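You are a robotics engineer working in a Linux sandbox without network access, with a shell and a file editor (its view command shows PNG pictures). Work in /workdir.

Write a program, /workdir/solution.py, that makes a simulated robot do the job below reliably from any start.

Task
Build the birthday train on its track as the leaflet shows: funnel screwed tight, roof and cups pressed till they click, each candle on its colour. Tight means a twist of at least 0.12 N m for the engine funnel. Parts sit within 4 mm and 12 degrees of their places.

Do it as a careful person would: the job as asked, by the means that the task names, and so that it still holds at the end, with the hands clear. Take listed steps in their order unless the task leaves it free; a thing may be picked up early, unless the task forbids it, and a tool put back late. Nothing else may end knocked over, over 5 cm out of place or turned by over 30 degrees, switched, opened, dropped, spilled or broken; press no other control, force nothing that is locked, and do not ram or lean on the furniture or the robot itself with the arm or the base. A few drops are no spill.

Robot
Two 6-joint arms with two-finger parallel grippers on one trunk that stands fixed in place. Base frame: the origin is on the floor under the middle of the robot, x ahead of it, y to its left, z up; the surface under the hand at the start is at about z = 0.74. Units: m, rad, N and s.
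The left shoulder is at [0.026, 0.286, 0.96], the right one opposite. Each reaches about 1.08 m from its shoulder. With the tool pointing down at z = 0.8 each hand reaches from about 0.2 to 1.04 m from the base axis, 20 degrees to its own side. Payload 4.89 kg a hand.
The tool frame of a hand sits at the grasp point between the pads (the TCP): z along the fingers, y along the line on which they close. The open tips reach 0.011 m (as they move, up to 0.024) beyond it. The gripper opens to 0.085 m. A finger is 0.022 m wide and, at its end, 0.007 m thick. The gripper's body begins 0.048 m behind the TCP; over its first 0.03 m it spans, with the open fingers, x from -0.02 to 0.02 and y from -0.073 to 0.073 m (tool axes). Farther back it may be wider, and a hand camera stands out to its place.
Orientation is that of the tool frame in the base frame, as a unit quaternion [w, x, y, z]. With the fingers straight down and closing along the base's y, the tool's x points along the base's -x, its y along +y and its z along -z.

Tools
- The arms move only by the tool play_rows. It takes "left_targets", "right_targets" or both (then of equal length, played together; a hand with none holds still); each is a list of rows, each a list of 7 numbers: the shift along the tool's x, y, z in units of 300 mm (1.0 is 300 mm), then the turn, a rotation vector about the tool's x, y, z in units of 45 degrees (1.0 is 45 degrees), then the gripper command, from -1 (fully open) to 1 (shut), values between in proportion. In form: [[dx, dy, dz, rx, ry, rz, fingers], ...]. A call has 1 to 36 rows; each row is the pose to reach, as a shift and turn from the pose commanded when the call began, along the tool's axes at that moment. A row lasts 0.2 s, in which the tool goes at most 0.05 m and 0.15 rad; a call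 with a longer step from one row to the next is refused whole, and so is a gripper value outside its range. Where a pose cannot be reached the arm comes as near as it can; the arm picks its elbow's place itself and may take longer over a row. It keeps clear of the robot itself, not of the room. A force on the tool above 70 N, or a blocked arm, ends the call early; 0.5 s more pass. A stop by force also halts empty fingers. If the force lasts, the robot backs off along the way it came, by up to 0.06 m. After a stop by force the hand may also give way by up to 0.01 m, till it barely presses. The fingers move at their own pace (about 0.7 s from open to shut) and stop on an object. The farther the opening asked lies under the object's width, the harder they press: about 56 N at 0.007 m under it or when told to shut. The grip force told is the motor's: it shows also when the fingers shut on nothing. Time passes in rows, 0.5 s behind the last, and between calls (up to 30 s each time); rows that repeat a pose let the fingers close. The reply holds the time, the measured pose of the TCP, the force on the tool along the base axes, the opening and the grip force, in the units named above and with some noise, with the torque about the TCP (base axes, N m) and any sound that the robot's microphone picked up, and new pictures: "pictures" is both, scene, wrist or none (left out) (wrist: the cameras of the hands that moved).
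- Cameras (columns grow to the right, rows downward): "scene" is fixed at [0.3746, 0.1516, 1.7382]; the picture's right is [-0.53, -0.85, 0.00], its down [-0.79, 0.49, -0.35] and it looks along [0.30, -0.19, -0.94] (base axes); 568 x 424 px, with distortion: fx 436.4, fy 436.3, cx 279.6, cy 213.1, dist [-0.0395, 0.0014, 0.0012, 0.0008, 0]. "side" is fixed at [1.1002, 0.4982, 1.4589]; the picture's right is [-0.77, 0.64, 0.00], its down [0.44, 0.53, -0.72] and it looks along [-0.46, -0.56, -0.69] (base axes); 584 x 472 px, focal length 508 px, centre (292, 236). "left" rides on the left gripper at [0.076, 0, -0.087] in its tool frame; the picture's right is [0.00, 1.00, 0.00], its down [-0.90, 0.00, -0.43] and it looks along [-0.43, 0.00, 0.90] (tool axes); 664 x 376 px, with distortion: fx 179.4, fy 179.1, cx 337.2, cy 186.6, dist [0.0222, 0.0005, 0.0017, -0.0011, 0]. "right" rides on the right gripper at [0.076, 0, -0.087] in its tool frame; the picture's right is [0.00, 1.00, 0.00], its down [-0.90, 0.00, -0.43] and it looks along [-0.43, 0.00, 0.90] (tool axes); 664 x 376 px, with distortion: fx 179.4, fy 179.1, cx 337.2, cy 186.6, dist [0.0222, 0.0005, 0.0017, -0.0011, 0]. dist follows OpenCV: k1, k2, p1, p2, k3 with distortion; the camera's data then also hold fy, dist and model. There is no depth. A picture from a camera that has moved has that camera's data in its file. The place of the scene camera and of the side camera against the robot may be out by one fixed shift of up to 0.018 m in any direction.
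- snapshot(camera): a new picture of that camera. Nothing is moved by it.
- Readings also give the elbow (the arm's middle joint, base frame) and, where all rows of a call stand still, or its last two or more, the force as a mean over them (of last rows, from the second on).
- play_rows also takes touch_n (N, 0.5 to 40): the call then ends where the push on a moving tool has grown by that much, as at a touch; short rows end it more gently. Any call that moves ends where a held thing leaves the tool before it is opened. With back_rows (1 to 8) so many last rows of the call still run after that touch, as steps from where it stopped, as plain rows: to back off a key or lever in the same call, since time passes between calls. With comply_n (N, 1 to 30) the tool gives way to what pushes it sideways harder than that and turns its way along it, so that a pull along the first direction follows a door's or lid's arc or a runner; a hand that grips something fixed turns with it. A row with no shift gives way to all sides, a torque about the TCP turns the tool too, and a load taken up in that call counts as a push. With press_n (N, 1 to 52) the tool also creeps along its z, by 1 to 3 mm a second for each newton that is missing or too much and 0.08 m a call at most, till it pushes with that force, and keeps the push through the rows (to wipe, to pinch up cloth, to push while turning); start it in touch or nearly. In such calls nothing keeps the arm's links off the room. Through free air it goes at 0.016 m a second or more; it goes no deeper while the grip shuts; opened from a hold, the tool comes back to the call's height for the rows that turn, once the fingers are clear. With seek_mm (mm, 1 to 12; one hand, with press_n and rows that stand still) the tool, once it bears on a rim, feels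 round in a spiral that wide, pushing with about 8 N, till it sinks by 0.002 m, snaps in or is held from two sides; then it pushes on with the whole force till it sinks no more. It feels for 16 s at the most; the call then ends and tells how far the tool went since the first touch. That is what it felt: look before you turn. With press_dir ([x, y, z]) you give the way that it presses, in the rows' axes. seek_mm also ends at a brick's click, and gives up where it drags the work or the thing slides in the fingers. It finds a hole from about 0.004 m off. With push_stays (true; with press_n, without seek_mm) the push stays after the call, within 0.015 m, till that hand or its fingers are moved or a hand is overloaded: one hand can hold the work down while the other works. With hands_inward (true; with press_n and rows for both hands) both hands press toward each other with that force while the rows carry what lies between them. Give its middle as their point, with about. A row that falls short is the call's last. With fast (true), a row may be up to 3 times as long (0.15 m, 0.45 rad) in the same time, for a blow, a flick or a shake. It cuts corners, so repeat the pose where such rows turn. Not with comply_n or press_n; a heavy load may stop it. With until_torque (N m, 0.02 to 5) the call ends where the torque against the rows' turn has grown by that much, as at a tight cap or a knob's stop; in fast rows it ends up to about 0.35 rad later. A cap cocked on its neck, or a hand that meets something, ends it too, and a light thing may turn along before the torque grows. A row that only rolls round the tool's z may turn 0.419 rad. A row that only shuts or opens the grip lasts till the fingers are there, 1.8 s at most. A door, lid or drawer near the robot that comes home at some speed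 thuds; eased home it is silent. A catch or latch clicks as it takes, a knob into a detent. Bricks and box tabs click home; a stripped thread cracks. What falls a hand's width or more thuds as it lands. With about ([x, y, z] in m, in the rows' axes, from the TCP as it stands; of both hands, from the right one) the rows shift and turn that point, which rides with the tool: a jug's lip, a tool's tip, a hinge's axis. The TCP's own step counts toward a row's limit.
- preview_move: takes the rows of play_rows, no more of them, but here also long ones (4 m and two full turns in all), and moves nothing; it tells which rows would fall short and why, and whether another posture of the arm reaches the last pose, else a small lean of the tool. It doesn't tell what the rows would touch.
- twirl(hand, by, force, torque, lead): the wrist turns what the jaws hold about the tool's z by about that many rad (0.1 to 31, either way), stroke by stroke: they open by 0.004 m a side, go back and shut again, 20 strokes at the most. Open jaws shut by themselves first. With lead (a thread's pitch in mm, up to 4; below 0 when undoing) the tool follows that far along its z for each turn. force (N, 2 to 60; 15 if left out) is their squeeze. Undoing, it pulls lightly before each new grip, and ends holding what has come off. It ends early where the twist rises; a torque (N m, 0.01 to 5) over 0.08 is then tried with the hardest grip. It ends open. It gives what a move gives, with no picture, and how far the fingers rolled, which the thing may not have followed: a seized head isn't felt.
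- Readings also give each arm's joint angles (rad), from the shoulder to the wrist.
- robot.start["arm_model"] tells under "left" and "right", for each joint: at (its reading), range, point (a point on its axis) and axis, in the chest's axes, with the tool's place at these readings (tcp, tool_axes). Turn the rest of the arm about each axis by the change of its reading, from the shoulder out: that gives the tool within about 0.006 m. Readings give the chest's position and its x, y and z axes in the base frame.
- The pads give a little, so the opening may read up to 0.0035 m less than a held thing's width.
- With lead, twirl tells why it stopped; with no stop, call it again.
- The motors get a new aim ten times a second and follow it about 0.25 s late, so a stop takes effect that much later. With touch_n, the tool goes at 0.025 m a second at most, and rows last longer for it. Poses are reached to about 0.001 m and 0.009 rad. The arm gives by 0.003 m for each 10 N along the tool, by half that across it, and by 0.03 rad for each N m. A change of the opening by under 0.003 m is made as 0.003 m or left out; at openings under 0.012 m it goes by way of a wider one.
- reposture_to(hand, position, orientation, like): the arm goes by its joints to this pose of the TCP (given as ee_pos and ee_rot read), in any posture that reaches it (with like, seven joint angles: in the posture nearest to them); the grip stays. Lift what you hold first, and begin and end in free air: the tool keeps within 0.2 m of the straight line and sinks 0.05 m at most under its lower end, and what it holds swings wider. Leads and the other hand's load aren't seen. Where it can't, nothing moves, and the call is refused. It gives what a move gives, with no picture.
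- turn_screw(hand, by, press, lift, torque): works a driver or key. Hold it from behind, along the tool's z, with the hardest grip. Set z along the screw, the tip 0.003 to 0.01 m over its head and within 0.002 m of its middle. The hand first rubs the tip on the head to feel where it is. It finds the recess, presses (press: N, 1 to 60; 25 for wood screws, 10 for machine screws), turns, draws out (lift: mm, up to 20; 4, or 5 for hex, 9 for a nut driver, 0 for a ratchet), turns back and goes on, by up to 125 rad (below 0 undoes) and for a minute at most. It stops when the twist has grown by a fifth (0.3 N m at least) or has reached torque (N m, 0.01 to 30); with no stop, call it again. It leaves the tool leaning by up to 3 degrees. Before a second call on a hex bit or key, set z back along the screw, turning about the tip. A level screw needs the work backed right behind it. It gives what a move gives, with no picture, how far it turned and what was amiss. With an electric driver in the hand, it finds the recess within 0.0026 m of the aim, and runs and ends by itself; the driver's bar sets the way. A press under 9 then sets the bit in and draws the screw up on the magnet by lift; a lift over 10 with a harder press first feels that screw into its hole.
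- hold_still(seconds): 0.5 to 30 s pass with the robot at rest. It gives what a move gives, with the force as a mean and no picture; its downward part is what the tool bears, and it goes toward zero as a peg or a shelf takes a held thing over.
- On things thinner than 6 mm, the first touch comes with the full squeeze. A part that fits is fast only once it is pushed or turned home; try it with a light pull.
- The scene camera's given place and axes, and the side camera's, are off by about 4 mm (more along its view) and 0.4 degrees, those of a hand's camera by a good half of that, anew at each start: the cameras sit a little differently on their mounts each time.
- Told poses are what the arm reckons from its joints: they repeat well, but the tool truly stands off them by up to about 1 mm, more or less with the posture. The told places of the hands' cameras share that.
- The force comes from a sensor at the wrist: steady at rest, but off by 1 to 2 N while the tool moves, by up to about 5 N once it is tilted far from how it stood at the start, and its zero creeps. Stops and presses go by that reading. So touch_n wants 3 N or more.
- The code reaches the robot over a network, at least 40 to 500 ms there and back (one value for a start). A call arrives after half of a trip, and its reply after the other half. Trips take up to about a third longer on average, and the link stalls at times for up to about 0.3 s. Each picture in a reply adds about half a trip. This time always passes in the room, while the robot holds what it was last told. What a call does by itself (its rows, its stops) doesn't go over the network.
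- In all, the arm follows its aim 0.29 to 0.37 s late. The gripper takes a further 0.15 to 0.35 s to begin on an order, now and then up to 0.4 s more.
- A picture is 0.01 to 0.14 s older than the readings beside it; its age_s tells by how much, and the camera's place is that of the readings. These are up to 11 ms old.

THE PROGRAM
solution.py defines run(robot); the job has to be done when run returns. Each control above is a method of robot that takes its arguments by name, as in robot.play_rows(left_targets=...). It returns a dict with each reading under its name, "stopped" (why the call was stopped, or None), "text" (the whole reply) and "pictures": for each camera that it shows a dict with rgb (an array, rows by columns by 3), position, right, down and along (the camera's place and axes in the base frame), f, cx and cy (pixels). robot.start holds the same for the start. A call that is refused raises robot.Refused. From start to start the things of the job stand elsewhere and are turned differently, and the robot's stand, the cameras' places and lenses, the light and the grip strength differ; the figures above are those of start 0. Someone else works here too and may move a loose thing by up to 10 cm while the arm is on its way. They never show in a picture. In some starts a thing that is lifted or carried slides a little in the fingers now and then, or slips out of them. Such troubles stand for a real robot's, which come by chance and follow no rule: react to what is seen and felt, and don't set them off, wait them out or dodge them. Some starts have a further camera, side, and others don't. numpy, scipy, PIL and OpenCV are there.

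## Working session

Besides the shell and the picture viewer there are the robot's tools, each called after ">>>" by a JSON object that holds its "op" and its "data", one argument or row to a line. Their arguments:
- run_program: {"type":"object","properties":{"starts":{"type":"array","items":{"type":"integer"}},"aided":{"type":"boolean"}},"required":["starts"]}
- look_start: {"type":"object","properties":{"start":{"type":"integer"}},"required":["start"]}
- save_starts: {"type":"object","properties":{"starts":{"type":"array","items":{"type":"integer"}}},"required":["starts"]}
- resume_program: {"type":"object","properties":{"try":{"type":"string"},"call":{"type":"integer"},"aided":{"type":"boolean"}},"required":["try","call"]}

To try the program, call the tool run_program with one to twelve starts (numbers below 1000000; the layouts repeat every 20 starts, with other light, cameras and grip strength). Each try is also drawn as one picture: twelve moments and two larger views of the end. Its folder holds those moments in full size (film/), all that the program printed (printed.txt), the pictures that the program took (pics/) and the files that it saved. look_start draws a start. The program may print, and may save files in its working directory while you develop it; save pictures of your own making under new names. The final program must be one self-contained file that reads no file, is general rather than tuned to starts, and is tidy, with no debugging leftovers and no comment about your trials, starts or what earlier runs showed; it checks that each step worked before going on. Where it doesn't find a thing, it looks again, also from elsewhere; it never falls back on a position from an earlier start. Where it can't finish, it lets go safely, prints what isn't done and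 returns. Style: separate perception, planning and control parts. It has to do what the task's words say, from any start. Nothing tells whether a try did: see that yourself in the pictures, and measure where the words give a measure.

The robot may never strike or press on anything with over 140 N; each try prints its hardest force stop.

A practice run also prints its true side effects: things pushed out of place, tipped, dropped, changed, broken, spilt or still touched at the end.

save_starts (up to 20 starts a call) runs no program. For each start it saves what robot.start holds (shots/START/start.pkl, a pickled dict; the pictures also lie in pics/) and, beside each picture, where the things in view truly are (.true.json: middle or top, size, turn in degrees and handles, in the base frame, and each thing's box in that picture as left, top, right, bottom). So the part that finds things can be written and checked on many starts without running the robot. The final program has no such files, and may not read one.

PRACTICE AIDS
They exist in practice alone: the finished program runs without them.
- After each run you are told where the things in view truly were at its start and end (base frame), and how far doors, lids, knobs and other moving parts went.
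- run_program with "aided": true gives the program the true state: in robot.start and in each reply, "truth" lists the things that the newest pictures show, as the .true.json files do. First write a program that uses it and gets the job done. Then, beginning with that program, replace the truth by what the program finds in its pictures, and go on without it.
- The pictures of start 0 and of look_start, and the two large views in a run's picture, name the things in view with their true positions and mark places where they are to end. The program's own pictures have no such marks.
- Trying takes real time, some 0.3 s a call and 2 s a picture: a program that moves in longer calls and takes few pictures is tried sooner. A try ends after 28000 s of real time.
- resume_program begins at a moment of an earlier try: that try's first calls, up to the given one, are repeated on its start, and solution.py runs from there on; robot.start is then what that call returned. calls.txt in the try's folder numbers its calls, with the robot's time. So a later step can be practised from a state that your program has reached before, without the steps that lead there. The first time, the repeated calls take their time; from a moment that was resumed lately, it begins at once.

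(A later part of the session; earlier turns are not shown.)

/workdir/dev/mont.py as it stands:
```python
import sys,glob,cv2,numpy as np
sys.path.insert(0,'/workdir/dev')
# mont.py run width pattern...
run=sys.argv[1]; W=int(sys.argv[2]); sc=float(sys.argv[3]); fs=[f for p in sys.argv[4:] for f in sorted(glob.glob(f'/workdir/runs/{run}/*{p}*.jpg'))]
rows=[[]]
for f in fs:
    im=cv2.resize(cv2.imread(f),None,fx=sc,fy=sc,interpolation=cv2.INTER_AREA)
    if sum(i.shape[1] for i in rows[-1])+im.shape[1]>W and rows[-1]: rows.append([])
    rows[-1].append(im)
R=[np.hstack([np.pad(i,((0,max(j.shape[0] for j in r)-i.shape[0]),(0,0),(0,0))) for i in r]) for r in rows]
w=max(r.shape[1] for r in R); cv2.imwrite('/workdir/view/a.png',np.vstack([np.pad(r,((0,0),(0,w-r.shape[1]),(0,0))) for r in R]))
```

>>> {"op": "run_program", "data": {
  "starts": [2,10]
}}

```text
start 2: the program ran to its end; ended at 1559 s after 508 calls; force stops 0; side effects: none; picture: runs/020_start2/film.png
truly, at the start (base frame, m): train track middle [0.746, -0.133, 0.759], turned -90.0 degrees; engine chassis middle [0.562, 0.135, 0.774], turned 28.0 degrees; engine boiler middle [0.839, 0.165, 0.758], turned 166.0 degrees; engine cab middle [0.668, 0.231, 0.76], turned -53.0 degrees; train wagon middle [0.454, -0.084, 0.754], turned -88.0 degrees; birthday candle middle [0.714, -0.501, 0.78], turned -91.0 degrees; train wagon middle [0.503, 0.029, 0.754], turned -162.0 degrees; birthday candle middle [0.63, -0.5, 0.78], turned -91.0 degrees; train wagon middle [0.565, -0.41, 0.754], turned -67.0 degrees; birthday candle middle [0.756, -0.502, 0.78], turned -91.0 degrees; train wagon middle [0.558, -0.205, 0.754], turned 79.0 degrees; birthday candle middle [0.672, -0.501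, 0.78], turned -91.0 degrees; sun figure middle [0.74, 0.231, 0.791], turned -76.0 degrees; number figure middle [0.755, 0.168, 0.791], turned -76.0 degrees; engine funnel middle [0.672, 0.295, 0.754], turned -165.0 degrees; cab roof middle [0.544, 0.26, 0.747], turned 101.0 degrees
truly, at the end (base frame, m): train track middle [0.746, -0.133, 0.759], turned -90.0 degrees; engine chassis middle [0.73, 0.031, 0.785], turned -91.0 degrees; engine boiler middle [0.73, 0.049, 0.791], turned -91.0 degrees; engine cab middle [0.729, -0.002, 0.793], turned 179.0 degrees; train wagon middle [0.729, -0.072, 0.765], turned -90.0 degrees; birthday candle middle [0.714, -0.501, 0.78], turned -91.0 degrees; train wagon middle [0.729, -0.152, 0.765], turned -89.0 degrees; birthday candle middle [0.63, -0.5, 0.78], turned -91.0 degrees; train wagon middle [0.731, -0.231, 0.765], turned -90.0 degrees; birthday candle middle [0.756, -0.502, 0.78], turned -91.0 degrees; train wagon middle [0.731, -0.312, 0.765], turned -90.0 degrees; birthday candle middle [0.672, -0.501, 0.78], turned -91.0 degrees; sun figure middle [0.74, 0.231, 0.791], turned -76.0 degrees; number figure middle [0.755, 0.168, 0.791], turned -76.0 degrees; engine funnel middle [0.73, 0.052, 0.817], turned 57.0 degrees; cab roof middle [0.729, -0.002, 0.821], turned 89.0 degrees
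Setback: practice drop of the chassis
Setback: practice drop of the cab
Setback: practice drop of the boiler
Setback: practice drop of the funnel
Setback: practice drop of the roof
Setback: practice drop of the pink wagon
Setback: practice drop of the yellow wagon
Setback: practice drop of the cup 1
Setback: the cup 3 is not where it was
Setback: no grasp brings the cup 3 to its place
Setback: no grasp brings the cup 3 to its place
Setback: no grasp brings the cup 3 to its place
Giving up on cup 3
Giving up: too many setbacks
Not done: cup 3, cup 4, pink candle, teal candle, yellow candle, purple candle, number, sun

start 10: the program ran to its end; ended at 1478 s after 450 calls; force stops 0; side effects: none; picture: runs/020_start10/film.png
truly, at the start (base frame, m): train track middle [0.746, 0.017, 0.759], turned -90.0 degrees; engine chassis middle [0.623, 0.122, 0.774], turned -95.0 degrees; engine boiler middle [0.773, 0.319, 0.758], turned 52.0 degrees; engine cab middle [0.759, 0.426, 0.76], turned -11.0 degrees; train wagon middle [0.497, -0.333, 0.754], turned 34.0 degrees; birthday candle middle [0.684, -0.314, 0.78], turned -101.0 degrees; train wagon middle [0.445, 0.134, 0.754], turned -91.0 degrees; birthday candle middle [0.602, -0.299, 0.78], turned -101.0 degrees; train wagon middle [0.587, -0.038, 0.754], turned -55.0 degrees; birthday candle middle [0.725, -0.322, 0.78], turned -101.0 degrees; train wagon middle [0.439, 0.019, 0.754], turned -75.0 degrees; birthday candle middle [0.643, -0.307, 0.78], turned -101.0 degrees; sun figure middle [0.909, 0.366, 0.791], turned -119.0 degrees; number figure middle [0.878, 0.309, 0.791], turned -119.0 degrees; engine funnel middle [0.52, 0.41, 0.754], turned -121.0 degrees; cab roof middle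 [0.504, 0.275, 0.747], turned -32.0 degrees
truly, at the end (base frame, m): train track middle [0.746, 0.017, 0.759], turned -90.0 degrees; engine chassis middle [0.73, 0.181, 0.785], turned -89.0 degrees; engine boiler middle [0.73, 0.2, 0.791], turned -88.0 degrees; engine cab middle [0.731, 0.149, 0.793], turned -178.0 degrees; train wagon middle [0.731, 0.078, 0.765], turned -90.0 degrees; birthday candle middle [0.684, -0.314, 0.78], turned -101.0 degrees; train wagon middle [0.731, -0.002, 0.765], turned -90.0 degrees; birthday candle middle [0.602, -0.299, 0.78], turned -101.0 degrees; train wagon middle [0.731, -0.082, 0.765], turned -90.0 degrees; birthday candle middle [0.725, -0.322, 0.78], turned -101.0 degrees; train wagon middle [0.73, -0.163, 0.765], turned -90.0 degrees; birthday candle middle [0.643, -0.307, 0.78], turned -101.0 degrees; sun figure middle [0.909, 0.366, 0.791], turned -119.0 degrees; number figure middle [0.878, 0.309, 0.791], turned -119.0 degrees; engine funnel middle [0.73, 0.202, 0.817], turned 51.0 degrees; cab roof middle [0.731, 0.148, 0.821], turned -178.0 degrees
Setback: practice drop of the chassis
Setback: practice drop of the cab
Setback: practice drop of the boiler
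Setback: practice drop of the funnel
Setback: practice drop of the roof
Setback: practice drop of the pink wagon
Setback: practice drop of the yellow wagon
Setback: practice drop of the cup 1
Setback: no grasp brings the cup 1 to its place
Setback: no grasp brings the cup 1 to its place
Setback: no grasp brings the cup 1 to its place
Giving up on cup 1
Giving up: too many setbacks
Not done: cup 1, cup 2, cup 3, cup 4, pink candle, teal candle, yellow candle, purple candle, number, sun
```

```bash
cd /workdir; grep -h "DROP\|anyhow\|spot\|^Setback: [tn]\|grip.*tilt [1-9]" runs/020_start2/log.txt runs/020_start10/log.txt | cut -c1-170; python dev/mont.py 020_start2 1500 0.5 anyhow
```

```text
  grip left y tilt 1 gap 46.8 F (-0.7 -0.2 1.1) N 58.1 
DROP chassis (0.639 0.089 0.829) up 0.83
    spot (0.628 -0.006 0.761) 0.566
    spot (0.774 0.130 0.754) 0.349
    spot (0.476 -0.054 0.752) 0.090
    spot (0.723 0.206 0.753) 0.081
    spot (0.630 -0.011 0.760) 0.396
  anyhow chassis 5 1.54/0.81 up-0.39 1.12/0.56 up-0.39 0.83/0.34 up0.17 0.78/0.33 up0.17 0.72/0.31 up-0.04 (0.633 -0.023 0.756) cpu 44
  grip left x tilt 3 gap 10.1 F (-0.5 0.3 0.8) N 58.8 STOPOVER
    spot (0.746 0.126 0.755) 0.390
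    spot (0.603 0.136 0.758) 0.342
    spot (0.471 -0.044 0.752) 0.144
    spot (0.723 0.196 0.754) 0.084
    spot (0.761 0.125 0.754) 0.269
  anyhow chassis 5 0.38/0.02 up1.00 0.33/0.02 up1.00 0.31/0.04 up-0.04 0.30/0.08 up0.82 0.30/0.04 up0.98 (0.760 0.130 0.774) cpu 71
    spot (0.601 0.137 0.758) 0.346
  anyhow chassis 5 1.65/0.86 up-0.39 1.14/0.57 up-0.39 0.85/0.35 up0.17 0.78/0.33 up-0.15 0.77/0.30 up0.18 (0.600 0.120 0.756) cpu 90
  grip left x tilt 54 gap 10.1 F (-1.5 0.0 2.2) N 58.6 STOPOVER
    spot (0.599 0.119 0.759) 0.586
    spot (0.747 0.128 0.756) 0.392
    spot (0.470 -0.044 0.752) 0.145
    spot (0.728 0.192 0.756) 0.093
    spot (0.599 0.120 0.759) 0.589
  anyhow chassis 5 1.78/0.84 up1.00 1.69/0.84 up1.00 1.23/0.51 up1.00 1.13/0.50 up1.00 0.29/0.19 up-0.55 (0.599 0.120 0.774) cpu 114
  grip left y tilt 1 gap 46.8 F (-0.7 0.4 0.8) N 58.4 
DROP cab (0.686 0.148 0.850) up 0.60
    spot (0.668 0.084 0.757) 0.491
    spot (0.666 0.089 0.762) 0.204
    spot (0.671 0.084 0.765) 0.033
    spot (0.655 0.088 0.754) 0.031
    spot (0.669 0.086 0.759) 0.481
    spot (0.662 0.087 0.763) 0.118
    spot (0.664 0.095 0.754) 0.057
    spot (0.670 0.086 0.770) 0.025
  anyhow cab 5 1.71/0.91 up-0.01 1.12/0.54 up-0.00 0.67/0.22 up0.07 0.53/0.28 up0.18 0.46/0.21 up0.51 (0.664 0.089 0.757) cpu 130
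  grip right y tilt 41 gap 34.0 F (-1.7 0.3 -0.6) N 57.9 
  grip left y tilt 1 gap 32.8 F (-0.5 0.2 0.8) N 57.8 
DROP boiler (0.819 0.145 0.867) up 0.92
    spot (0.838 0.113 0.758) 0.677
    spot (0.841 0.106 0.760) 0.094
    spot (0.834 0.120 0.763) 0.041
    spot (0.838 0.113 0.758) 0.678
    spot (0.841 0.106 0.759) 0.180
    spot (0.835 0.119 0.763) 0.053
  anyhow boiler 5 1.79/0.90 up-0.63 1.77/0.89 up-0.61 1.51/0.76 up0.64 1.44/0.75 up-0.88 1.43/0.66 up-0.25 (0.841 0.113 0.754) cpu 150
  grip left x tilt 19 gap 64.5 F (0.2 0.3 2.3) N 58.6 STOPOVER
    spot (0.602 0.125 0.758) 0.679
    spot (0.607 0.125 0.761) 0.036
    spot (0.593 0.124 0.761) 0.022
    spot (0.602 0.125 0.758) 0.681
    spot (0.608 0.125 0.760) 0.061
    spot (0.593 0.124 0.761) 0.028
    spot (0.618 0.125 0.755) 0.021
  anyhow boiler 5 1.64/0.80 up-0.11 1.47/0.69 up0.11 1.41/0.61 up-0.70 1.37/0.59 up-0.49 1.25/0.60 up-0.86 (0.600 0.121 0.756) cpu 169
  grip left x tilt 45 gap 64.5 F (-0.8 -0.1 2.6) N 48.3 STOPOVER
    spot (0.599 0.120 0.757) 0.655
    spot (0.609 0.120 0.756) 0.089
    spot (0.598 0.121 0.761) 0.028
    spot (0.599 0.120 0.756) 0.654
    spot (0.608 0.120 0.757) 0.100
    spot (0.595 0.119 0.761) 0.034
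  anyhow boiler 5 1.73/0.79 up1.00 1.62/0.78 up1.00 1.35/0.63 up-0.35 1.33/0.62 up-0.56 1.31/0.80 up-1.00 (0.600 0.120 0.758) cpu 186
  grip left y tilt 1 gap 32.8 F (-0.1 0.0 1.0) N 57.9 
DROP funnel (0.707 0.203 0.838) up 0.90
    spot (0.708 0.379 0.751) 0.514
    spot (0.707 0.367 0.756) 0.336
    spot (0.762 0.120 0.748) 0.303
    spot (0.748 0.118 0.748) 0.110
    spot (0.707 0.371 0.751) 0.673
    spot (0.706 0.373 0.754) 0.188
    spot (0.706 0.364 0.752) 0.097
    spot (0.706 0.380 0.751) 0.038
  anyhow funnel 5 1.50/0.88 up0.16 0.85/0.43 up-0.38 0.75/0.44 up0.59 0.69/0.32 up-0.98 0.65/0.27 up0.70 (0.707 0.369 0.752) cpu 196
  grip left y tilt 21 gap 25.6 F (0.0 0.5 -0.7) N 57.8 STOPOVER
    spot (0.599 0.164 0.755) 0.542
    spot (0.751 0.120 0.747) 0.364
    spot (0.599 0.164 0.761) 0.297
    spot (0.409 0.085 0.822) 0.154
    spot (0.599 0.164 0.754) 0.538
    spot (0.599 0.164 0.760) 0.353
    spot (0.597 0.160 0.757) 0.028
  anyhow funnel 5 1.95/0.97 up1.00 1.95/0.97 up1.00 1.85/0.97 up1.00 1.85/0.97 up1.00 1.12/0.52 up-0.77 (0.599 0.164 0.754) cpu 213
DROP roof (0.651 0.107 0.883) up 1.00
    spot (0.641 0.110 0.752) 0.703
    spot (0.640 0.114 0.756) 0.046
    spot (0.641 0.110 0.752) 0.705
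    spot (0.639 0.114 0.756) 0.051
  anyhow roof 5 1.98/0.94 up1.00 1.98/0.94 up1.00 1.88/0.95 up1.00 1.88/0.95 up1.00 1.60/0.94 up-1.00 (0.641 0.110 0.747) cpu 225
DROP pink wagon (0.536 -0.079 0.862) up 0.92
    spot (0.620 -0.090 0.758) 0.620
    spot (0.617 -0.089 0.760) 0.025
    spot (0.618 -0.090 0.758) 0.663
  anyhow pink wagon 5 1.66/0.87 up-1.00 1.30/0.64 up-1.00 0.96/0.46 up-0.98 0.96/0.24 up1.00 0.86/0.20 up1.00 (0.618 -0.090 0.754) cpu 254
  grip right x tilt 40 gap 56.1 F (-1.1 -1.7 5.0) N 57.9 STOPOVER
    spot (0.462 -0.098 0.761) 0.372
    spot (0.462 -0.098 0.761) 0.378
  anyhow pink wagon 5 1.68/0.89 up-0.00 1.28/0.68 up-0.00 0.93/0.36 up-0.33 0.84/0.30 up-0.42 0.66/0.19 up-0.98 (0.456 -0.103 0.763) cpu 300
  grip right x tilt 50 gap 56.1 F (-1.5 -1.8 1.8) N 58.0 
DROP yellow wagon (0.706 -0.263 0.811) up 0.99
    spot (0.682 -0.272 0.762) 0.457
    spot (0.661 -0.088 0.756) 0.064
    spot (0.682 -0.271 0.764) 0.021
    spot (0.682 -0.272 0.762) 0.450
    spot (0.682 -0.270 0.764) 0.026
  anyhow yellow wagon 5 1.67/0.89 up0.97 1.47/0.76 up0.96 1.26/0.46 up1.00 1.07/0.45 up-0.96 0.99/0.40 up-0.97 (0.686 -0.271 0.759) cpu 330
  grip right y tilt 16 gap 46.8 F (-0.3 0.7 0.5) N 46.8 
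DROP cup 1 (0.725 -0.110 0.816) up 0.68
    spot (0.661 -0.081 0.754) 0.185
    spot (0.708 -0.115 0.764) 0.089
    spot (0.764 -0.216 0.764) 0.036
    spot (0.764 -0.121 0.764) 0.030
    spot (0.662 -0.081 0.755) 0.151
    spot (0.703 -0.115 0.766) 0.125
    spot (0.702 -0.114 0.760) 0.031
  anyhow cup 1 5 1.78/0.82 up1.00 1.68/0.81 up1.00 1.67/0.80 up1.00 1.36/0.60 up-0.88 1.36/0.62 up-0.80 (0.655 -0.079 0.750) cpu 347
  grip right y tilt 1 gap 26.5 F (0.3 0.5 1.6) N 46.2 
Setback: the cup 3 is not where it was
    spot (0.717 -0.198 0.772) 0.066
    spot (0.704 -0.112 0.766) 0.060
    spot (0.765 -0.108 0.761) 0.053
    spot (0.764 -0.197 0.762) 0.053
    spot (0.762 -0.221 0.765) 0.094
    spot (0.762 -0.237 0.766) 0.082
    spot (0.761 -0.199 0.766) 0.076
    spot (0.725 -0.200 0.770) 0.033
  anyhow cup 3 5 1.06/0.53 up-0.04 0.99/0.46 up0.54 0.91/0.36 up-0.03 0.90/0.36 up-1.00 0.89/0.38 up0.69 (0.760 -0.234 0.752) cpu 375
Setback: no grasp brings the cup 3 to its place
    spot (0.703 -0.112 0.763) 0.098
    spot (0.732 -0.266 0.768) 0.060
    spot (0.764 -0.256 0.762) 0.024
    spot (0.724 -0.195 0.763) 0.023
    spot (0.709 -0.114 0.764) 0.089
    spot (0.702 -0.112 0.760) 0.030
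  anyhow cup 3 5 1.29/0.77 up0.62 0.94/0.48 up0.35 0.91/0.46 up-0.89 0.90/0.45 up-0.73 0.86/0.40 up-0.56 (0.708 -0.112 0.764) cpu 393
Setback: no grasp brings the cup 3 to its place
    spot (0.708 -0.114 0.763) 0.079
    spot (0.723 -0.198 0.772) 0.056
    spot (0.766 -0.216 0.761) 0.048
    spot (0.764 -0.121 0.762) 0.043
    spot (0.708 -0.114 0.763) 0.083
    spot (0.702 -0.111 0.759) 0.033
  anyhow cup 3 5 1.30/0.79 up0.63 1.29/0.77 up0.63 0.90/0.47 up-0.33 0.90/0.44 up-0.70 0.89/0.46 up-0.87 (0.708 -0.112 0.763) cpu 411
Setback: no grasp brings the cup 3 to its place
DROP chassis (0.706 0.167 0.830) up 0.98
    spot (0.773 0.280 0.754) 0.298
    spot (0.646 0.180 0.761) 0.287
    spot (0.613 -0.011 0.753) 0.194
    spot (0.881 0.286 0.753) 0.187
    spot (0.772 0.281 0.753) 0.269
  anyhow chassis 5 0.11/0.02 up0.55 0.10/0.06 up0.69 0.07/0.04 up0.34 0.01/0.04 up-0.48 -0.08/0.04 up0.49 (0.770 0.259 0.804) cpu 47
    spot (0.644 0.181 0.759) 0.318
  anyhow chassis 5 1.66/0.87 up-0.39 1.12/0.57 up-0.39 0.84/0.34 up0.15 0.70/0.23 up0.05 0.60/0.15 up1.00 (0.622 0.179 0.756) cpu 67
  grip left x tilt 6 gap 10.0 F (0.7 0.4 -0.2) N 53.7 STOPOVER
    spot (0.614 0.135 0.758) 0.348
    spot (0.756 0.276 0.754) 0.251
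    spot (0.591 -0.016 0.755) 0.221
    spot (0.453 0.058 0.752) 0.177
    spot (0.606 0.137 0.760) 0.344
  anyhow chassis 5 1.65/0.87 up-0.39 1.65/0.87 up-0.39 1.14/0.57 up-0.39 0.86/0.36 up0.16 0.78/0.31 up0.18 (0.601 0.119 0.756) cpu 95
  grip left x tilt 54 gap 10.0 F (-0.5 0.7 -3.3) N 53.8 STOPOVER
    spot (0.605 0.120 0.758) 0.590
    spot (0.756 0.276 0.755) 0.252
    spot (0.454 0.055 0.752) 0.170
    spot (0.588 -0.019 0.758) 0.161
    spot (0.601 0.121 0.759) 0.590
  anyhow chassis 5 1.79/0.86 up1.00 1.69/0.86 up1.00 1.23/0.50 up1.00 1.13/0.50 up1.00 0.50/0.15 up-0.41 (0.601 0.120 0.774) cpu 118
DROP cab (0.740 0.225 0.852) up 0.90
    spot (0.874 0.236 0.760) 0.543
    spot (0.864 0.234 0.768) 0.344
    spot (0.897 0.236 0.751) 0.059
    spot (0.890 0.249 0.751) 0.052
    spot (0.866 0.234 0.763) 0.575
    spot (0.864 0.234 0.770) 0.243
    spot (0.869 0.246 0.755) 0.025
  anyhow cab 5 1.64/0.83 up-1.00 1.39/0.59 up1.00 1.29/0.58 up1.00 0.86/0.27 up-0.01 0.82/0.25 up0.00 (0.865 0.234 0.760) cpu 133
  grip left y tilt 1 gap 34.0 F (-0.1 -0.2 -0.4) N 53.0 STOPOVER
    spot (0.601 0.179 0.763) 0.522
    spot (0.600 0.179 0.772) 0.089
    spot (0.601 0.179 0.763) 0.521
    spot (0.600 0.178 0.772) 0.102
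  anyhow cab 5 1.79/0.92 up-1.00 1.61/0.76 up1.00 1.49/0.73 up1.00 0.90/0.31 up0.14 0.88/0.32 up-0.02 (0.600 0.180 0.760) cpu 154
  grip left y tilt 40 gap 34.0 F (0.2 -0.7 0.4) N 53.1 STOPOVER
    spot (0.601 0.176 0.758) 0.519
    spot (0.599 0.179 0.762) 0.152
    spot (0.603 0.172 0.764) 0.035
    spot (0.601 0.176 0.758) 0.524
    spot (0.601 0.175 0.763) 0.164
    spot (0.600 0.183 0.761) 0.080
  anyhow cab 5 1.77/0.92 up-0.00 1.22/0.59 up0.00 0.76/0.30 up0.05 0.66/0.15 up1.00 0.53/0.22 up-0.96 (0.600 0.180 0.757) cpu 173
  grip left y tilt 51 gap 34.0 F (3.1 -0.3 1.9) N 52.8 
  grip left y tilt 1 gap 32.8 F (0.5 0.5 -0.1) N 43.8 
DROP boiler (0.763 0.308 0.868) up 0.90
    spot (0.715 0.285 0.756) 0.650
    spot (0.724 0.286 0.758) 0.288
    spot (0.716 0.285 0.761) 0.042
    spot (0.716 0.286 0.757) 0.660
    spot (0.724 0.286 0.757) 0.134
    spot (0.713 0.284 0.761) 0.054
  anyhow boiler 5 1.69/0.82 up1.00 1.58/0.81 up1.00 1.29/0.82 up-1.00 1.27/0.60 up-0.25 1.25/0.61 up0.24 (0.716 0.286 0.758) cpu 194
DROP funnel (0.610 0.340 0.840) up 0.86
    spot (0.607 0.242 0.751) 0.625
    spot (0.455 0.164 0.747) 0.259
    spot (0.607 0.247 0.755) 0.159
    spot (0.608 0.233 0.748) 0.114
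    spot (0.606 0.243 0.752) 0.636
    spot (0.607 0.245 0.755) 0.181
    spot (0.607 0.237 0.753) 0.085
    spot (0.606 0.251 0.752) 0.027
  anyhow funnel 5 1.73/0.96 up0.16 1.72/0.95 up0.17 0.97/0.44 up-0.28 0.96/0.43 up-0.19 0.88/0.36 up-0.58 (0.607 0.241 0.752) cpu 207
  grip left y tilt 31 gap 26.0 F (1.9 0.2 1.6) N 43.5 STOPOVER
    spot (0.580 0.079 0.755) 0.569
    spot (0.580 0.079 0.761) 0.315
    spot (0.443 0.052 0.749) 0.221
    spot (0.687 0.096 0.746) 0.183
    spot (0.580 0.079 0.754) 0.562
    spot (0.580 0.079 0.760) 0.371
    spot (0.578 0.075 0.757) 0.034
  anyhow funnel 5 1.87/0.97 up1.00 1.87/0.97 up1.00 1.77/0.96 up1.00 1.77/0.97 up1.00 1.13/0.53 up-0.79 (0.580 0.079 0.754) cpu 226
DROP roof (0.645 0.203 0.886) up 0.88
    spot (0.587 0.257 0.754) 0.675
    spot (0.588 0.253 0.758) 0.111
    spot (0.580 0.258 0.754) 0.027
    spot (0.586 0.258 0.754) 0.690
    spot (0.587 0.255 0.756) 0.078
    spot (0.594 0.255 0.754) 0.022
  anyhow roof 5 1.91/0.98 up-1.00 1.90/0.98 up1.00 1.05/0.38 up0.77 0.96/0.32 up0.62 0.89/0.29 up-0.57 (0.587 0.258 0.747) cpu 239
  grip left y tilt 29 gap 42.0 F (0.1 0.1 0.9) N 52.7 STOPOVER
    spot (0.581 0.202 0.760) 0.576
    spot (0.583 0.202 0.764) 0.102
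    spot (0.575 0.203 0.764) 0.022
    spot (0.581 0.202 0.760) 0.569
    spot (0.583 0.203 0.765) 0.100
    spot (0.575 0.202 0.765) 0.023
  anyhow roof 5 1.86/0.95 up-0.00 1.86/0.95 up-0.00 1.32/0.56 up-0.09 0.98/0.30 up0.18 0.81/0.27 up0.58 (0.581 0.201 0.761) cpu 256
  grip left y tilt 50 gap 42.0 F (-1.6 0.7 -3.0) N 53.4 
  grip right y tilt 1 gap 46.7 F (0.7 0.8 0.9) N 53.1 
DROP pink wagon (0.703 0.014 0.862) up 0.92
    spot (0.699 0.010 0.771) 0.424
    spot (0.694 0.014 0.768) 0.027
    spot (0.699 0.010 0.771) 0.424
    spot (0.693 0.014 0.767) 0.028
  anyhow pink wagon 5 1.67/0.90 up1.00 1.47/0.76 up1.00 0.99/0.38 up-1.00 0.84/0.26 up-0.93 0.80/0.23 up-0.99 (0.700 0.011 0.768) cpu 283
DROP yellow wagon (0.617 -0.040 0.815) up 0.75
    spot (0.632 -0.091 0.760) 0.504
    spot (0.631 -0.091 0.760) 0.514
  anyhow yellow wagon 5 1.78/0.86 up1.00 1.68/0.85 up1.00 1.53/0.69 up1.00 1.43/0.69 up1.00 1.13/0.44 up-1.00 (0.631 -0.091 0.754) cpu 308
DROP cup 1 (0.629 -0.049 0.809) up 0.86
    spot (0.651 -0.101 0.750) 0.618
    spot (0.650 -0.100 0.753) 0.126
    spot (0.720 -0.050 0.770) 0.062
    spot (0.764 -0.046 0.763) 0.059
    spot (0.652 -0.102 0.749) 0.623
    spot (0.652 -0.103 0.752) 0.134
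    spot (0.648 -0.099 0.751) 0.026
    spot (0.652 -0.107 0.749) 0.023
  anyhow cup 1 5 1.75/0.85 up-1.00 1.73/0.83 up-1.00 0.91/0.45 up-0.71 0.90/0.46 up-0.67 0.80/0.41 up0.01 (0.652 -0.102 0.750) cpu 324
Setback: no grasp brings the cup 1 to its place
    spot (0.652 -0.102 0.750) 0.626
    spot (0.651 -0.100 0.752) 0.090
    spot (0.720 -0.114 0.770) 0.060
    spot (0.764 -0.115 0.762) 0.041
    spot (0.652 -0.102 0.749) 0.623
    spot (0.652 -0.103 0.752) 0.141
    spot (0.648 -0.100 0.751) 0.029
    spot (0.648 -0.105 0.750) 0.022
  anyhow cup 1 5 1.76/0.86 up-1.00 1.75/0.86 up-1.00 1.75/0.85 up-1.00 1.74/0.84 up-1.00 0.96/0.53 up-0.70 (0.652 -0.102 0.750) cpu 339
Setback: no grasp brings the cup 1 to its place
    spot (0.652 -0.102 0.750) 0.624
    spot (0.652 -0.104 0.753) 0.091
    spot (0.721 -0.115 0.769) 0.053
    spot (0.763 -0.114 0.762) 0.043
    spot (0.652 -0.102 0.749) 0.620
    spot (0.652 -0.103 0.752) 0.141
    spot (0.648 -0.100 0.751) 0.029
    spot (0.648 -0.105 0.750) 0.022
  anyhow cup 1 5 1.75/0.85 up-1.00 1.74/0.84 up-1.00 1.29/0.57 up-0.91 1.10/0.54 up-0.78 1.00/0.53 up-0.73 (0.652 -0.102 0.750) cpu 355
Setback: no grasp brings the cup 1 to its place
```

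View /workdir/view/a.png

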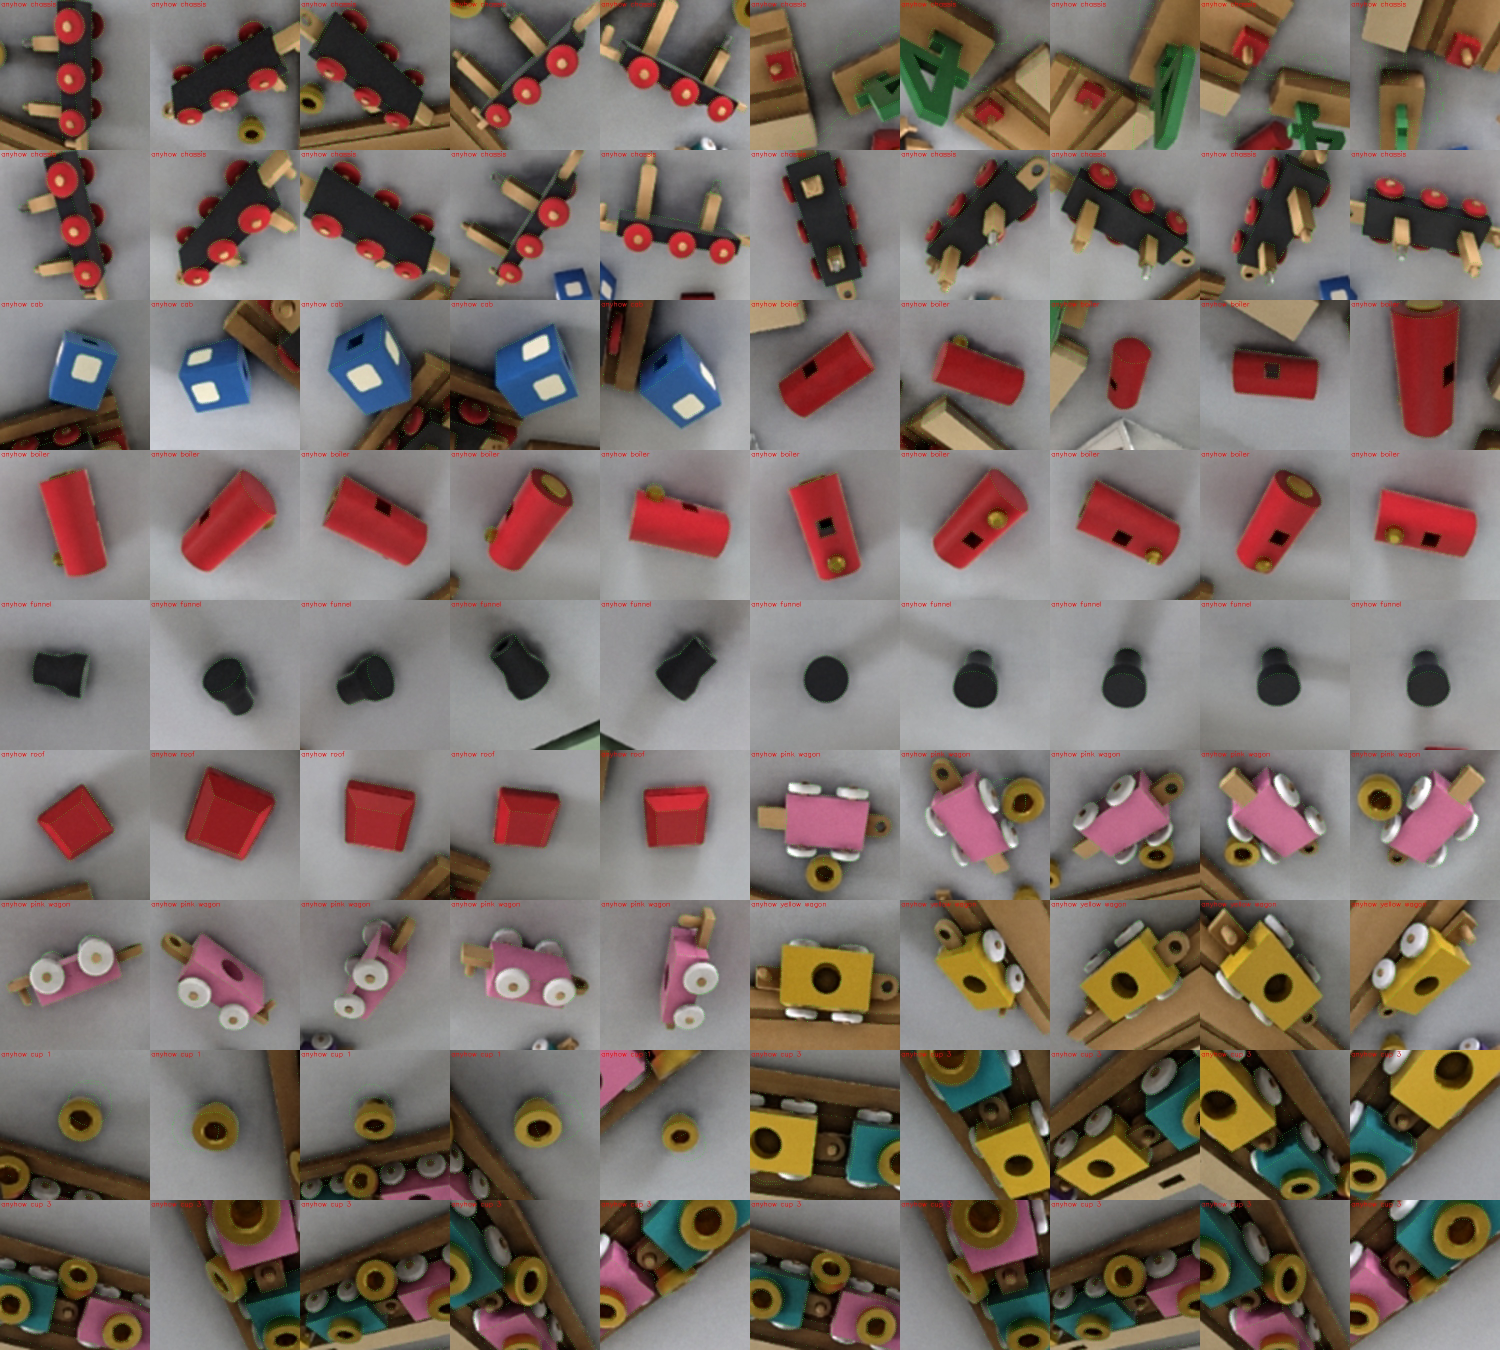

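```bash
cd /workdir && ls && wc -l src/*.py dev/*.py && cat dev/build.py && cat src/a_geometry.py
```

```text
dev
old
pics
runs
shots
solution.py
src
start0
view
   263 src/a_geometry.py
    32 src/b1_gripper.py
   186 src/b_shapes.py
   202 src/c_vision.py
   277 src/d_fitting.py
   265 src/e_world.py
   373 src/f_planning.py
   172 src/g_control.py
   417 src/h_job.py
    50 dev/base0.py
     9 dev/build.py
    69 dev/bundle.py
    30 dev/drops.py
    53 dev/dumps.py
   147 dev/e1.py
    30 dev/e2.py
    59 dev/e3.py
    31 dev/e4.py
    10 dev/e5.py
     6 dev/ed.py
    17 dev/fit1.py
    28 dev/fit2.py
    22 dev/fit3.py
    20 dev/fit4.py
    35 dev/geo.py
     7 dev/l1.py
    19 dev/lib.py
    27 dev/lib2.py
    93 dev/logger.py
    11 dev/mont.py
    74 dev/pshapes.py
    16 dev/q1.py
    21 dev/q2.py
     3 dev/q3.py
    10 dev/q4.py
     9 dev/q5.py
    19 dev/q6.py
     9 dev/q7.py
    13 dev/resume.py
    13 dev/show.py
     1 dev/st.py
    14 dev/stat.py
    16 dev/t1.py
    17 dev/t2.py
    37 dev/t3.py
    50 dev/t4.py
    15 dev/truth.py
     6 dev/up.py
     1 dev/verbose.py
  3304 total
import glob,sys,re
src=[open(f).read() for f in sorted(glob.glob('/workdir/src/*.py'))]
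s=''.join(src)
if 'final' in sys.argv:
    s=''.join(l for l in s.splitlines(True) if not re.match(r'\s*log\(',l))
else:
    s+='\n\n'+open('/workdir/dev/logger.py').read()
    for f in sys.argv[1:]: s+='\n\n'+open(f).read()
open('/workdir/solution.py','w').write(s); compile(s,'solution.py','exec'); print(len(s.splitlines()),'lines')
"""Build the birthday train on its track, in the order of the leaflet.

The file has four layers:
  shapes      solid models of the kit and the gripper, made of convex pieces
  perception  finds these models in the pictures and measures their poses
  planning    arm kinematics, collision tests and the choice of grasps
  control     motions, insertions and the checks after each step

Lengths are in metres and poses are 4x4 matrices, except in the shape
definitions, which are in millimetres.
"""
import contextlib
import functools
import itertools
import re
from dataclasses import dataclass, field

import cv2
import numpy as np
from scipy.linalg import block_diag
from scipy.ndimage import distance_transform_edt, gaussian_filter
from scipy.spatial import ConvexHull
from scipy.spatial.transform import Rotation

MM = 0.001
DEG = np.pi / 180
UP = np.array([0.0, 0.0, 1.0])
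TABLE_Z = 0.74


# =============================================================================
# Rigid motions
# =============================================================================

def pose(position=(0, 0, 0), rotation=None):
    T = np.eye(4)
    T[:3, 3] = position
    if rotation is not None:
        T[:3, :3] = rotation
    return T


def turn(rotvec):
    return cv2.Rodrigues(np.asarray(rotvec, float))[0]


def turn_z(angle):
    return turn([0.0, 0.0, angle])


def rotvec_of(R):
    return Rotation.from_matrix(R[:3, :3]).as_rotvec()


def inverse(T):
    return pose(-T[:3, :3].T @ T[:3, 3], T[:3, :3].T)


def apply(T, points):
    return np.asarray(points, float) @ T[:3, :3].T + T[:3, 3]


def shifted(T, shift):
    return pose(T[:3, 3] + shift, T[:3, :3])


def raised(T, height):
    return shifted(T, height * UP)


def unit(v):
    return v / (np.linalg.norm(v, axis=-1, keepdims=True) + 1e-12)


def heading(T):
    return np.arctan2(T[1, 0], T[0, 0])


def wrap(angle, period=2 * np.pi):
    return (angle + period / 2) % period - period / 2


def angle_between(a, b):
    return np.arccos(np.clip(unit(a) @ unit(b), -1, 1))


def turn_onto(a, b):
    """The shortest rotation that takes direction a to direction b."""
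    axis = np.cross(a, b)
    return turn((unit(axis) if np.linalg.norm(axis) > 1e-9 else np.array([1.0, 0, 0])) * angle_between(a, b))


def nudged(T, delta, about):
    """A pose after a small shift (delta[:3]) and a turn (delta[3:]) about a point."""
    R = turn(delta[3:])
    return pose(about + R @ (T[:3, 3] - about) + delta[:3], R @ T[:3, :3])


# =============================================================================
# Shapes
# =============================================================================

HOLE = "hole"


class Piece:
    """A convex solid through a stack of rings (mm); of material HOLE, it is cut out."""

    def __init__(self, rings, material, smooth=False):
        self.rings = rings = np.asarray(rings, float) * MM
        self.material = material
        m, n, _ = rings.shape
        ahead = np.roll(rings, -1, 1)
        caps = np.cross(rings, ahead).sum(1)[[0, -1]]
        sides = np.cross(ahead[1:] - rings[:-1], rings[1:] - ahead[:-1]).reshape(-1, 3)
        on_face = np.vstack([rings[0, 0], rings[-1, 0], rings[:-1].reshape(-1, 3)])
        normals = np.vstack([caps, sides])
        normals /= np.linalg.norm(normals, axis=1, keepdims=True)
        normals *= np.sign(((on_face - rings.mean((0, 1))) * normals).sum(1))[:, None]
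        self.normals, self.offsets = normals, (normals * on_face).sum(1)
        face = 2 + np.arange((m - 1) * n).reshape(m - 1, n)
        below = np.vstack([np.zeros(n, int), face]).ravel()
        above = np.vstack([face, np.ones(n, int)]).ravel()
        self.starts = np.vstack([rings.reshape(-1, 3), rings[:-1].reshape(-1, 3)])
        self.ends = np.vstack([ahead.reshape(-1, 3), rings[1:].reshape(-1, 3)])
        self.left = normals[np.concatenate([below, np.roll(face, 1, 1).ravel()])]
        self.right = normals[np.concatenate([above, face.ravel()])]
        self.sharp = (self.left * self.right).sum(1) < np.cos(25 * DEG)
        if smooth:
            self.sharp[m * n:] = False


def ring(outline, level, axis="z"):
    """A flat outline at `level` along an axis; it lies in the two other axes, in their order."""
    return np.insert(np.asarray(outline, float), "xyz".index(axis), level, axis=1)


def prism(outline, low, high, material, axis="z", smooth=False):
    return Piece([ring(outline, low, axis), ring(outline, high, axis)], material, smooth)


def rectangle(x0, x1, y0, y1):
    return [(x0, y0), (x1, y0), (x1, y1), (x0, y1)]


def box(x0, x1, y0, y1, z0, z1, material):
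    return prism(rectangle(x0, x1, y0, y1), z0, z1, material)


def arc(centre, radius, first, last, count):
    angles = np.linspace(first, last, count) * DEG
    return np.asarray(centre) + radius * np.stack([np.cos(angles), np.sin(angles)], 1)


def lathe(profile, material, centre=(0, 0), axis="z", sides=24):
    """A round piece from its (radius, level) profile."""
    grow = 1 + (np.pi / sides) ** 2 / 3
    return Piece([ring(arc(centre, r * grow, 0, 360, sides + 1)[:-1], z, axis) for r, z in profile],
                 material, True)


def square_post(profile, material, x=0.0):
    """A square piece from its (half width, level) profile."""
    return Piece([ring(rectangle(x - h, x + h, -h, h), z) for h, z in profile], material)


def rounded_rectangle(x0, x1, y0, y1, r):
    return np.vstack([arc((x1 - r, y1 - r), r, 0, 90, 3), arc((x0 + r, y1 - r), r, 90, 180, 3),
                      arc((x0 + r, y0 + r), r, 180, 270, 3), arc((x1 - r, y0 + r), r, 270, 360, 3)])


class Solid:
    """A union of convex pieces less its holes."""

    def __init__(self, pieces):
        self.pieces = pieces = sorted(pieces, key=lambda p: p.material == HOLE)
        self.count = sum(p.material != HOLE for p in pieces)
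        self.materials = np.array([p.material for p in pieces])
        for name in ("normals", "offsets", "starts", "ends", "left", "right", "sharp"):
            setattr(self, name, np.concatenate([getattr(p, name) for p in pieces]))
        sizes = [len(p.offsets) for p in pieces]
        self.first_face = np.cumsum([0] + sizes[:-1])
        self.piece_of_face = np.repeat(np.arange(len(pieces)), sizes)
        self.edge_of_hole = np.repeat(self.materials == HOLE, [len(p.starts) for p in pieces])
        self.vertices = np.vstack([p.rings.reshape(-1, 3) for p in pieces[:self.count]])
        self.low, self.high = self.vertices.min(0), self.vertices.max(0)
        self.centre = (self.low + self.high) / 2
        self.radius = np.linalg.norm(self.vertices - self.centre, axis=1).max()

    def outline(self):
        """Points along all edges, a few millimetres apart."""
        points = np.vstack([np.linspace(a, b, 2 + min(int(np.linalg.norm(b - a) / (4 * MM)), 24))
                            for a, b in zip(self.starts[~self.edge_of_hole], self.ends[~self.edge_of_hole])])
        return points[np.unique(np.round(points / (2 * MM)), axis=0, return_index=True)[1]]

    def cast(self, origin, rays):
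        """Distance, material and normal where unit rays from one origin first hit."""
        depth = np.full(len(rays), np.inf)
        material = np.full(len(rays), "", "U8")
        normal = np.zeros((len(rays), 3))
        to_centre = self.centre - origin
        near = np.flatnonzero(to_centre @ to_centre - (rays @ to_centre) ** 2 < self.radius ** 2)
        if not len(near):
            return depth, material, normal
        slope = (rays[near] @ self.normals.T).astype(np.float32)
        slope[np.abs(slope) < 1e-9] = 1e-9
        reach = (self.offsets - self.normals @ origin).astype(np.float32) / slope
        entering = np.where(slope < 0, reach, np.float32(-9))
        enter = np.maximum.reduceat(entering, self.first_face, 1)
        leave = np.minimum.reduceat(np.where(slope > 0, reach, np.float32(9)), self.first_face, 1)
        start = enter[:, :self.count]
        inside = np.zeros(start.shape, bool)
        for _, k in itertools.product(range(2), range(self.count, len(self.pieces))):
            cut = (enter[:, k, None] < start + 0.02 * MM) & (start < leave[:, k, None])
            start = np.where(cut, leave[:, k, None], start)
            inside |= cut
        start = np.where((start < leave[:, :self.count] - 0.03 * MM) & (start > 0), start, np.inf)
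        piece = start.argmin(1)
        rows = np.arange(len(near))
        face = np.where(self.piece_of_face == piece[:, None], entering, -99).argmax(1)
        depth[near] = start[rows, piece]
        material[near] = np.where(inside[rows, piece], HOLE, self.materials[piece])
        material[np.isinf(depth)] = ""
        normal[near] = self.normals[face]
        return depth, material, normal

    def distance(self, points):
        """A lower bound of each point's distance from the solid, holes taken as filled."""
        planes = points @ self.normals.T - self.offsets
        return np.maximum.reduceat(planes, self.first_face, 1)[:, :self.count].min(1)

    def is_near(self, points, margin):
        points = points[((points > self.low - margin) & (points < self.high + margin)).all(1)]
        return len(points) > 0 and self.distance(points).min() < margin

    def resting_on(self, down):
        """The pose in which the solid lies on a level with its side in direction `down`."""
        planes = ConvexHull(self.vertices).equations
        plane = planes[np.argmax(planes[:, :3] @ down / -(planes[:, :3] @ self.centre + planes[:, 3]))]
        return pose(-plane[3] * UP, turn_onto(plane[:3], -UP))


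def lowest(solid, T):
    return (solid.vertices @ T[2, :3]).min() + T[2, 3]


def highest(solid, T):
    return (solid.vertices @ T[2, :3]).max() + T[2, 3]


def touches(solid, T, others, margin):
    """Whether a solid comes within a margin of any of some (solid, pose) pairs."""
    back = inverse(T)
    for other, other_pose in others:
        relative = back @ other_pose
        middle = apply(relative, other.centre)
        if np.linalg.norm(middle - np.clip(middle, solid.low, solid.high)) > other.radius + margin:
            continue
        if (solid.is_near(apply(relative, other.outline), margin)
                or other.is_near(apply(inverse(relative), solid.outline), margin)):
            return True
    return False
```

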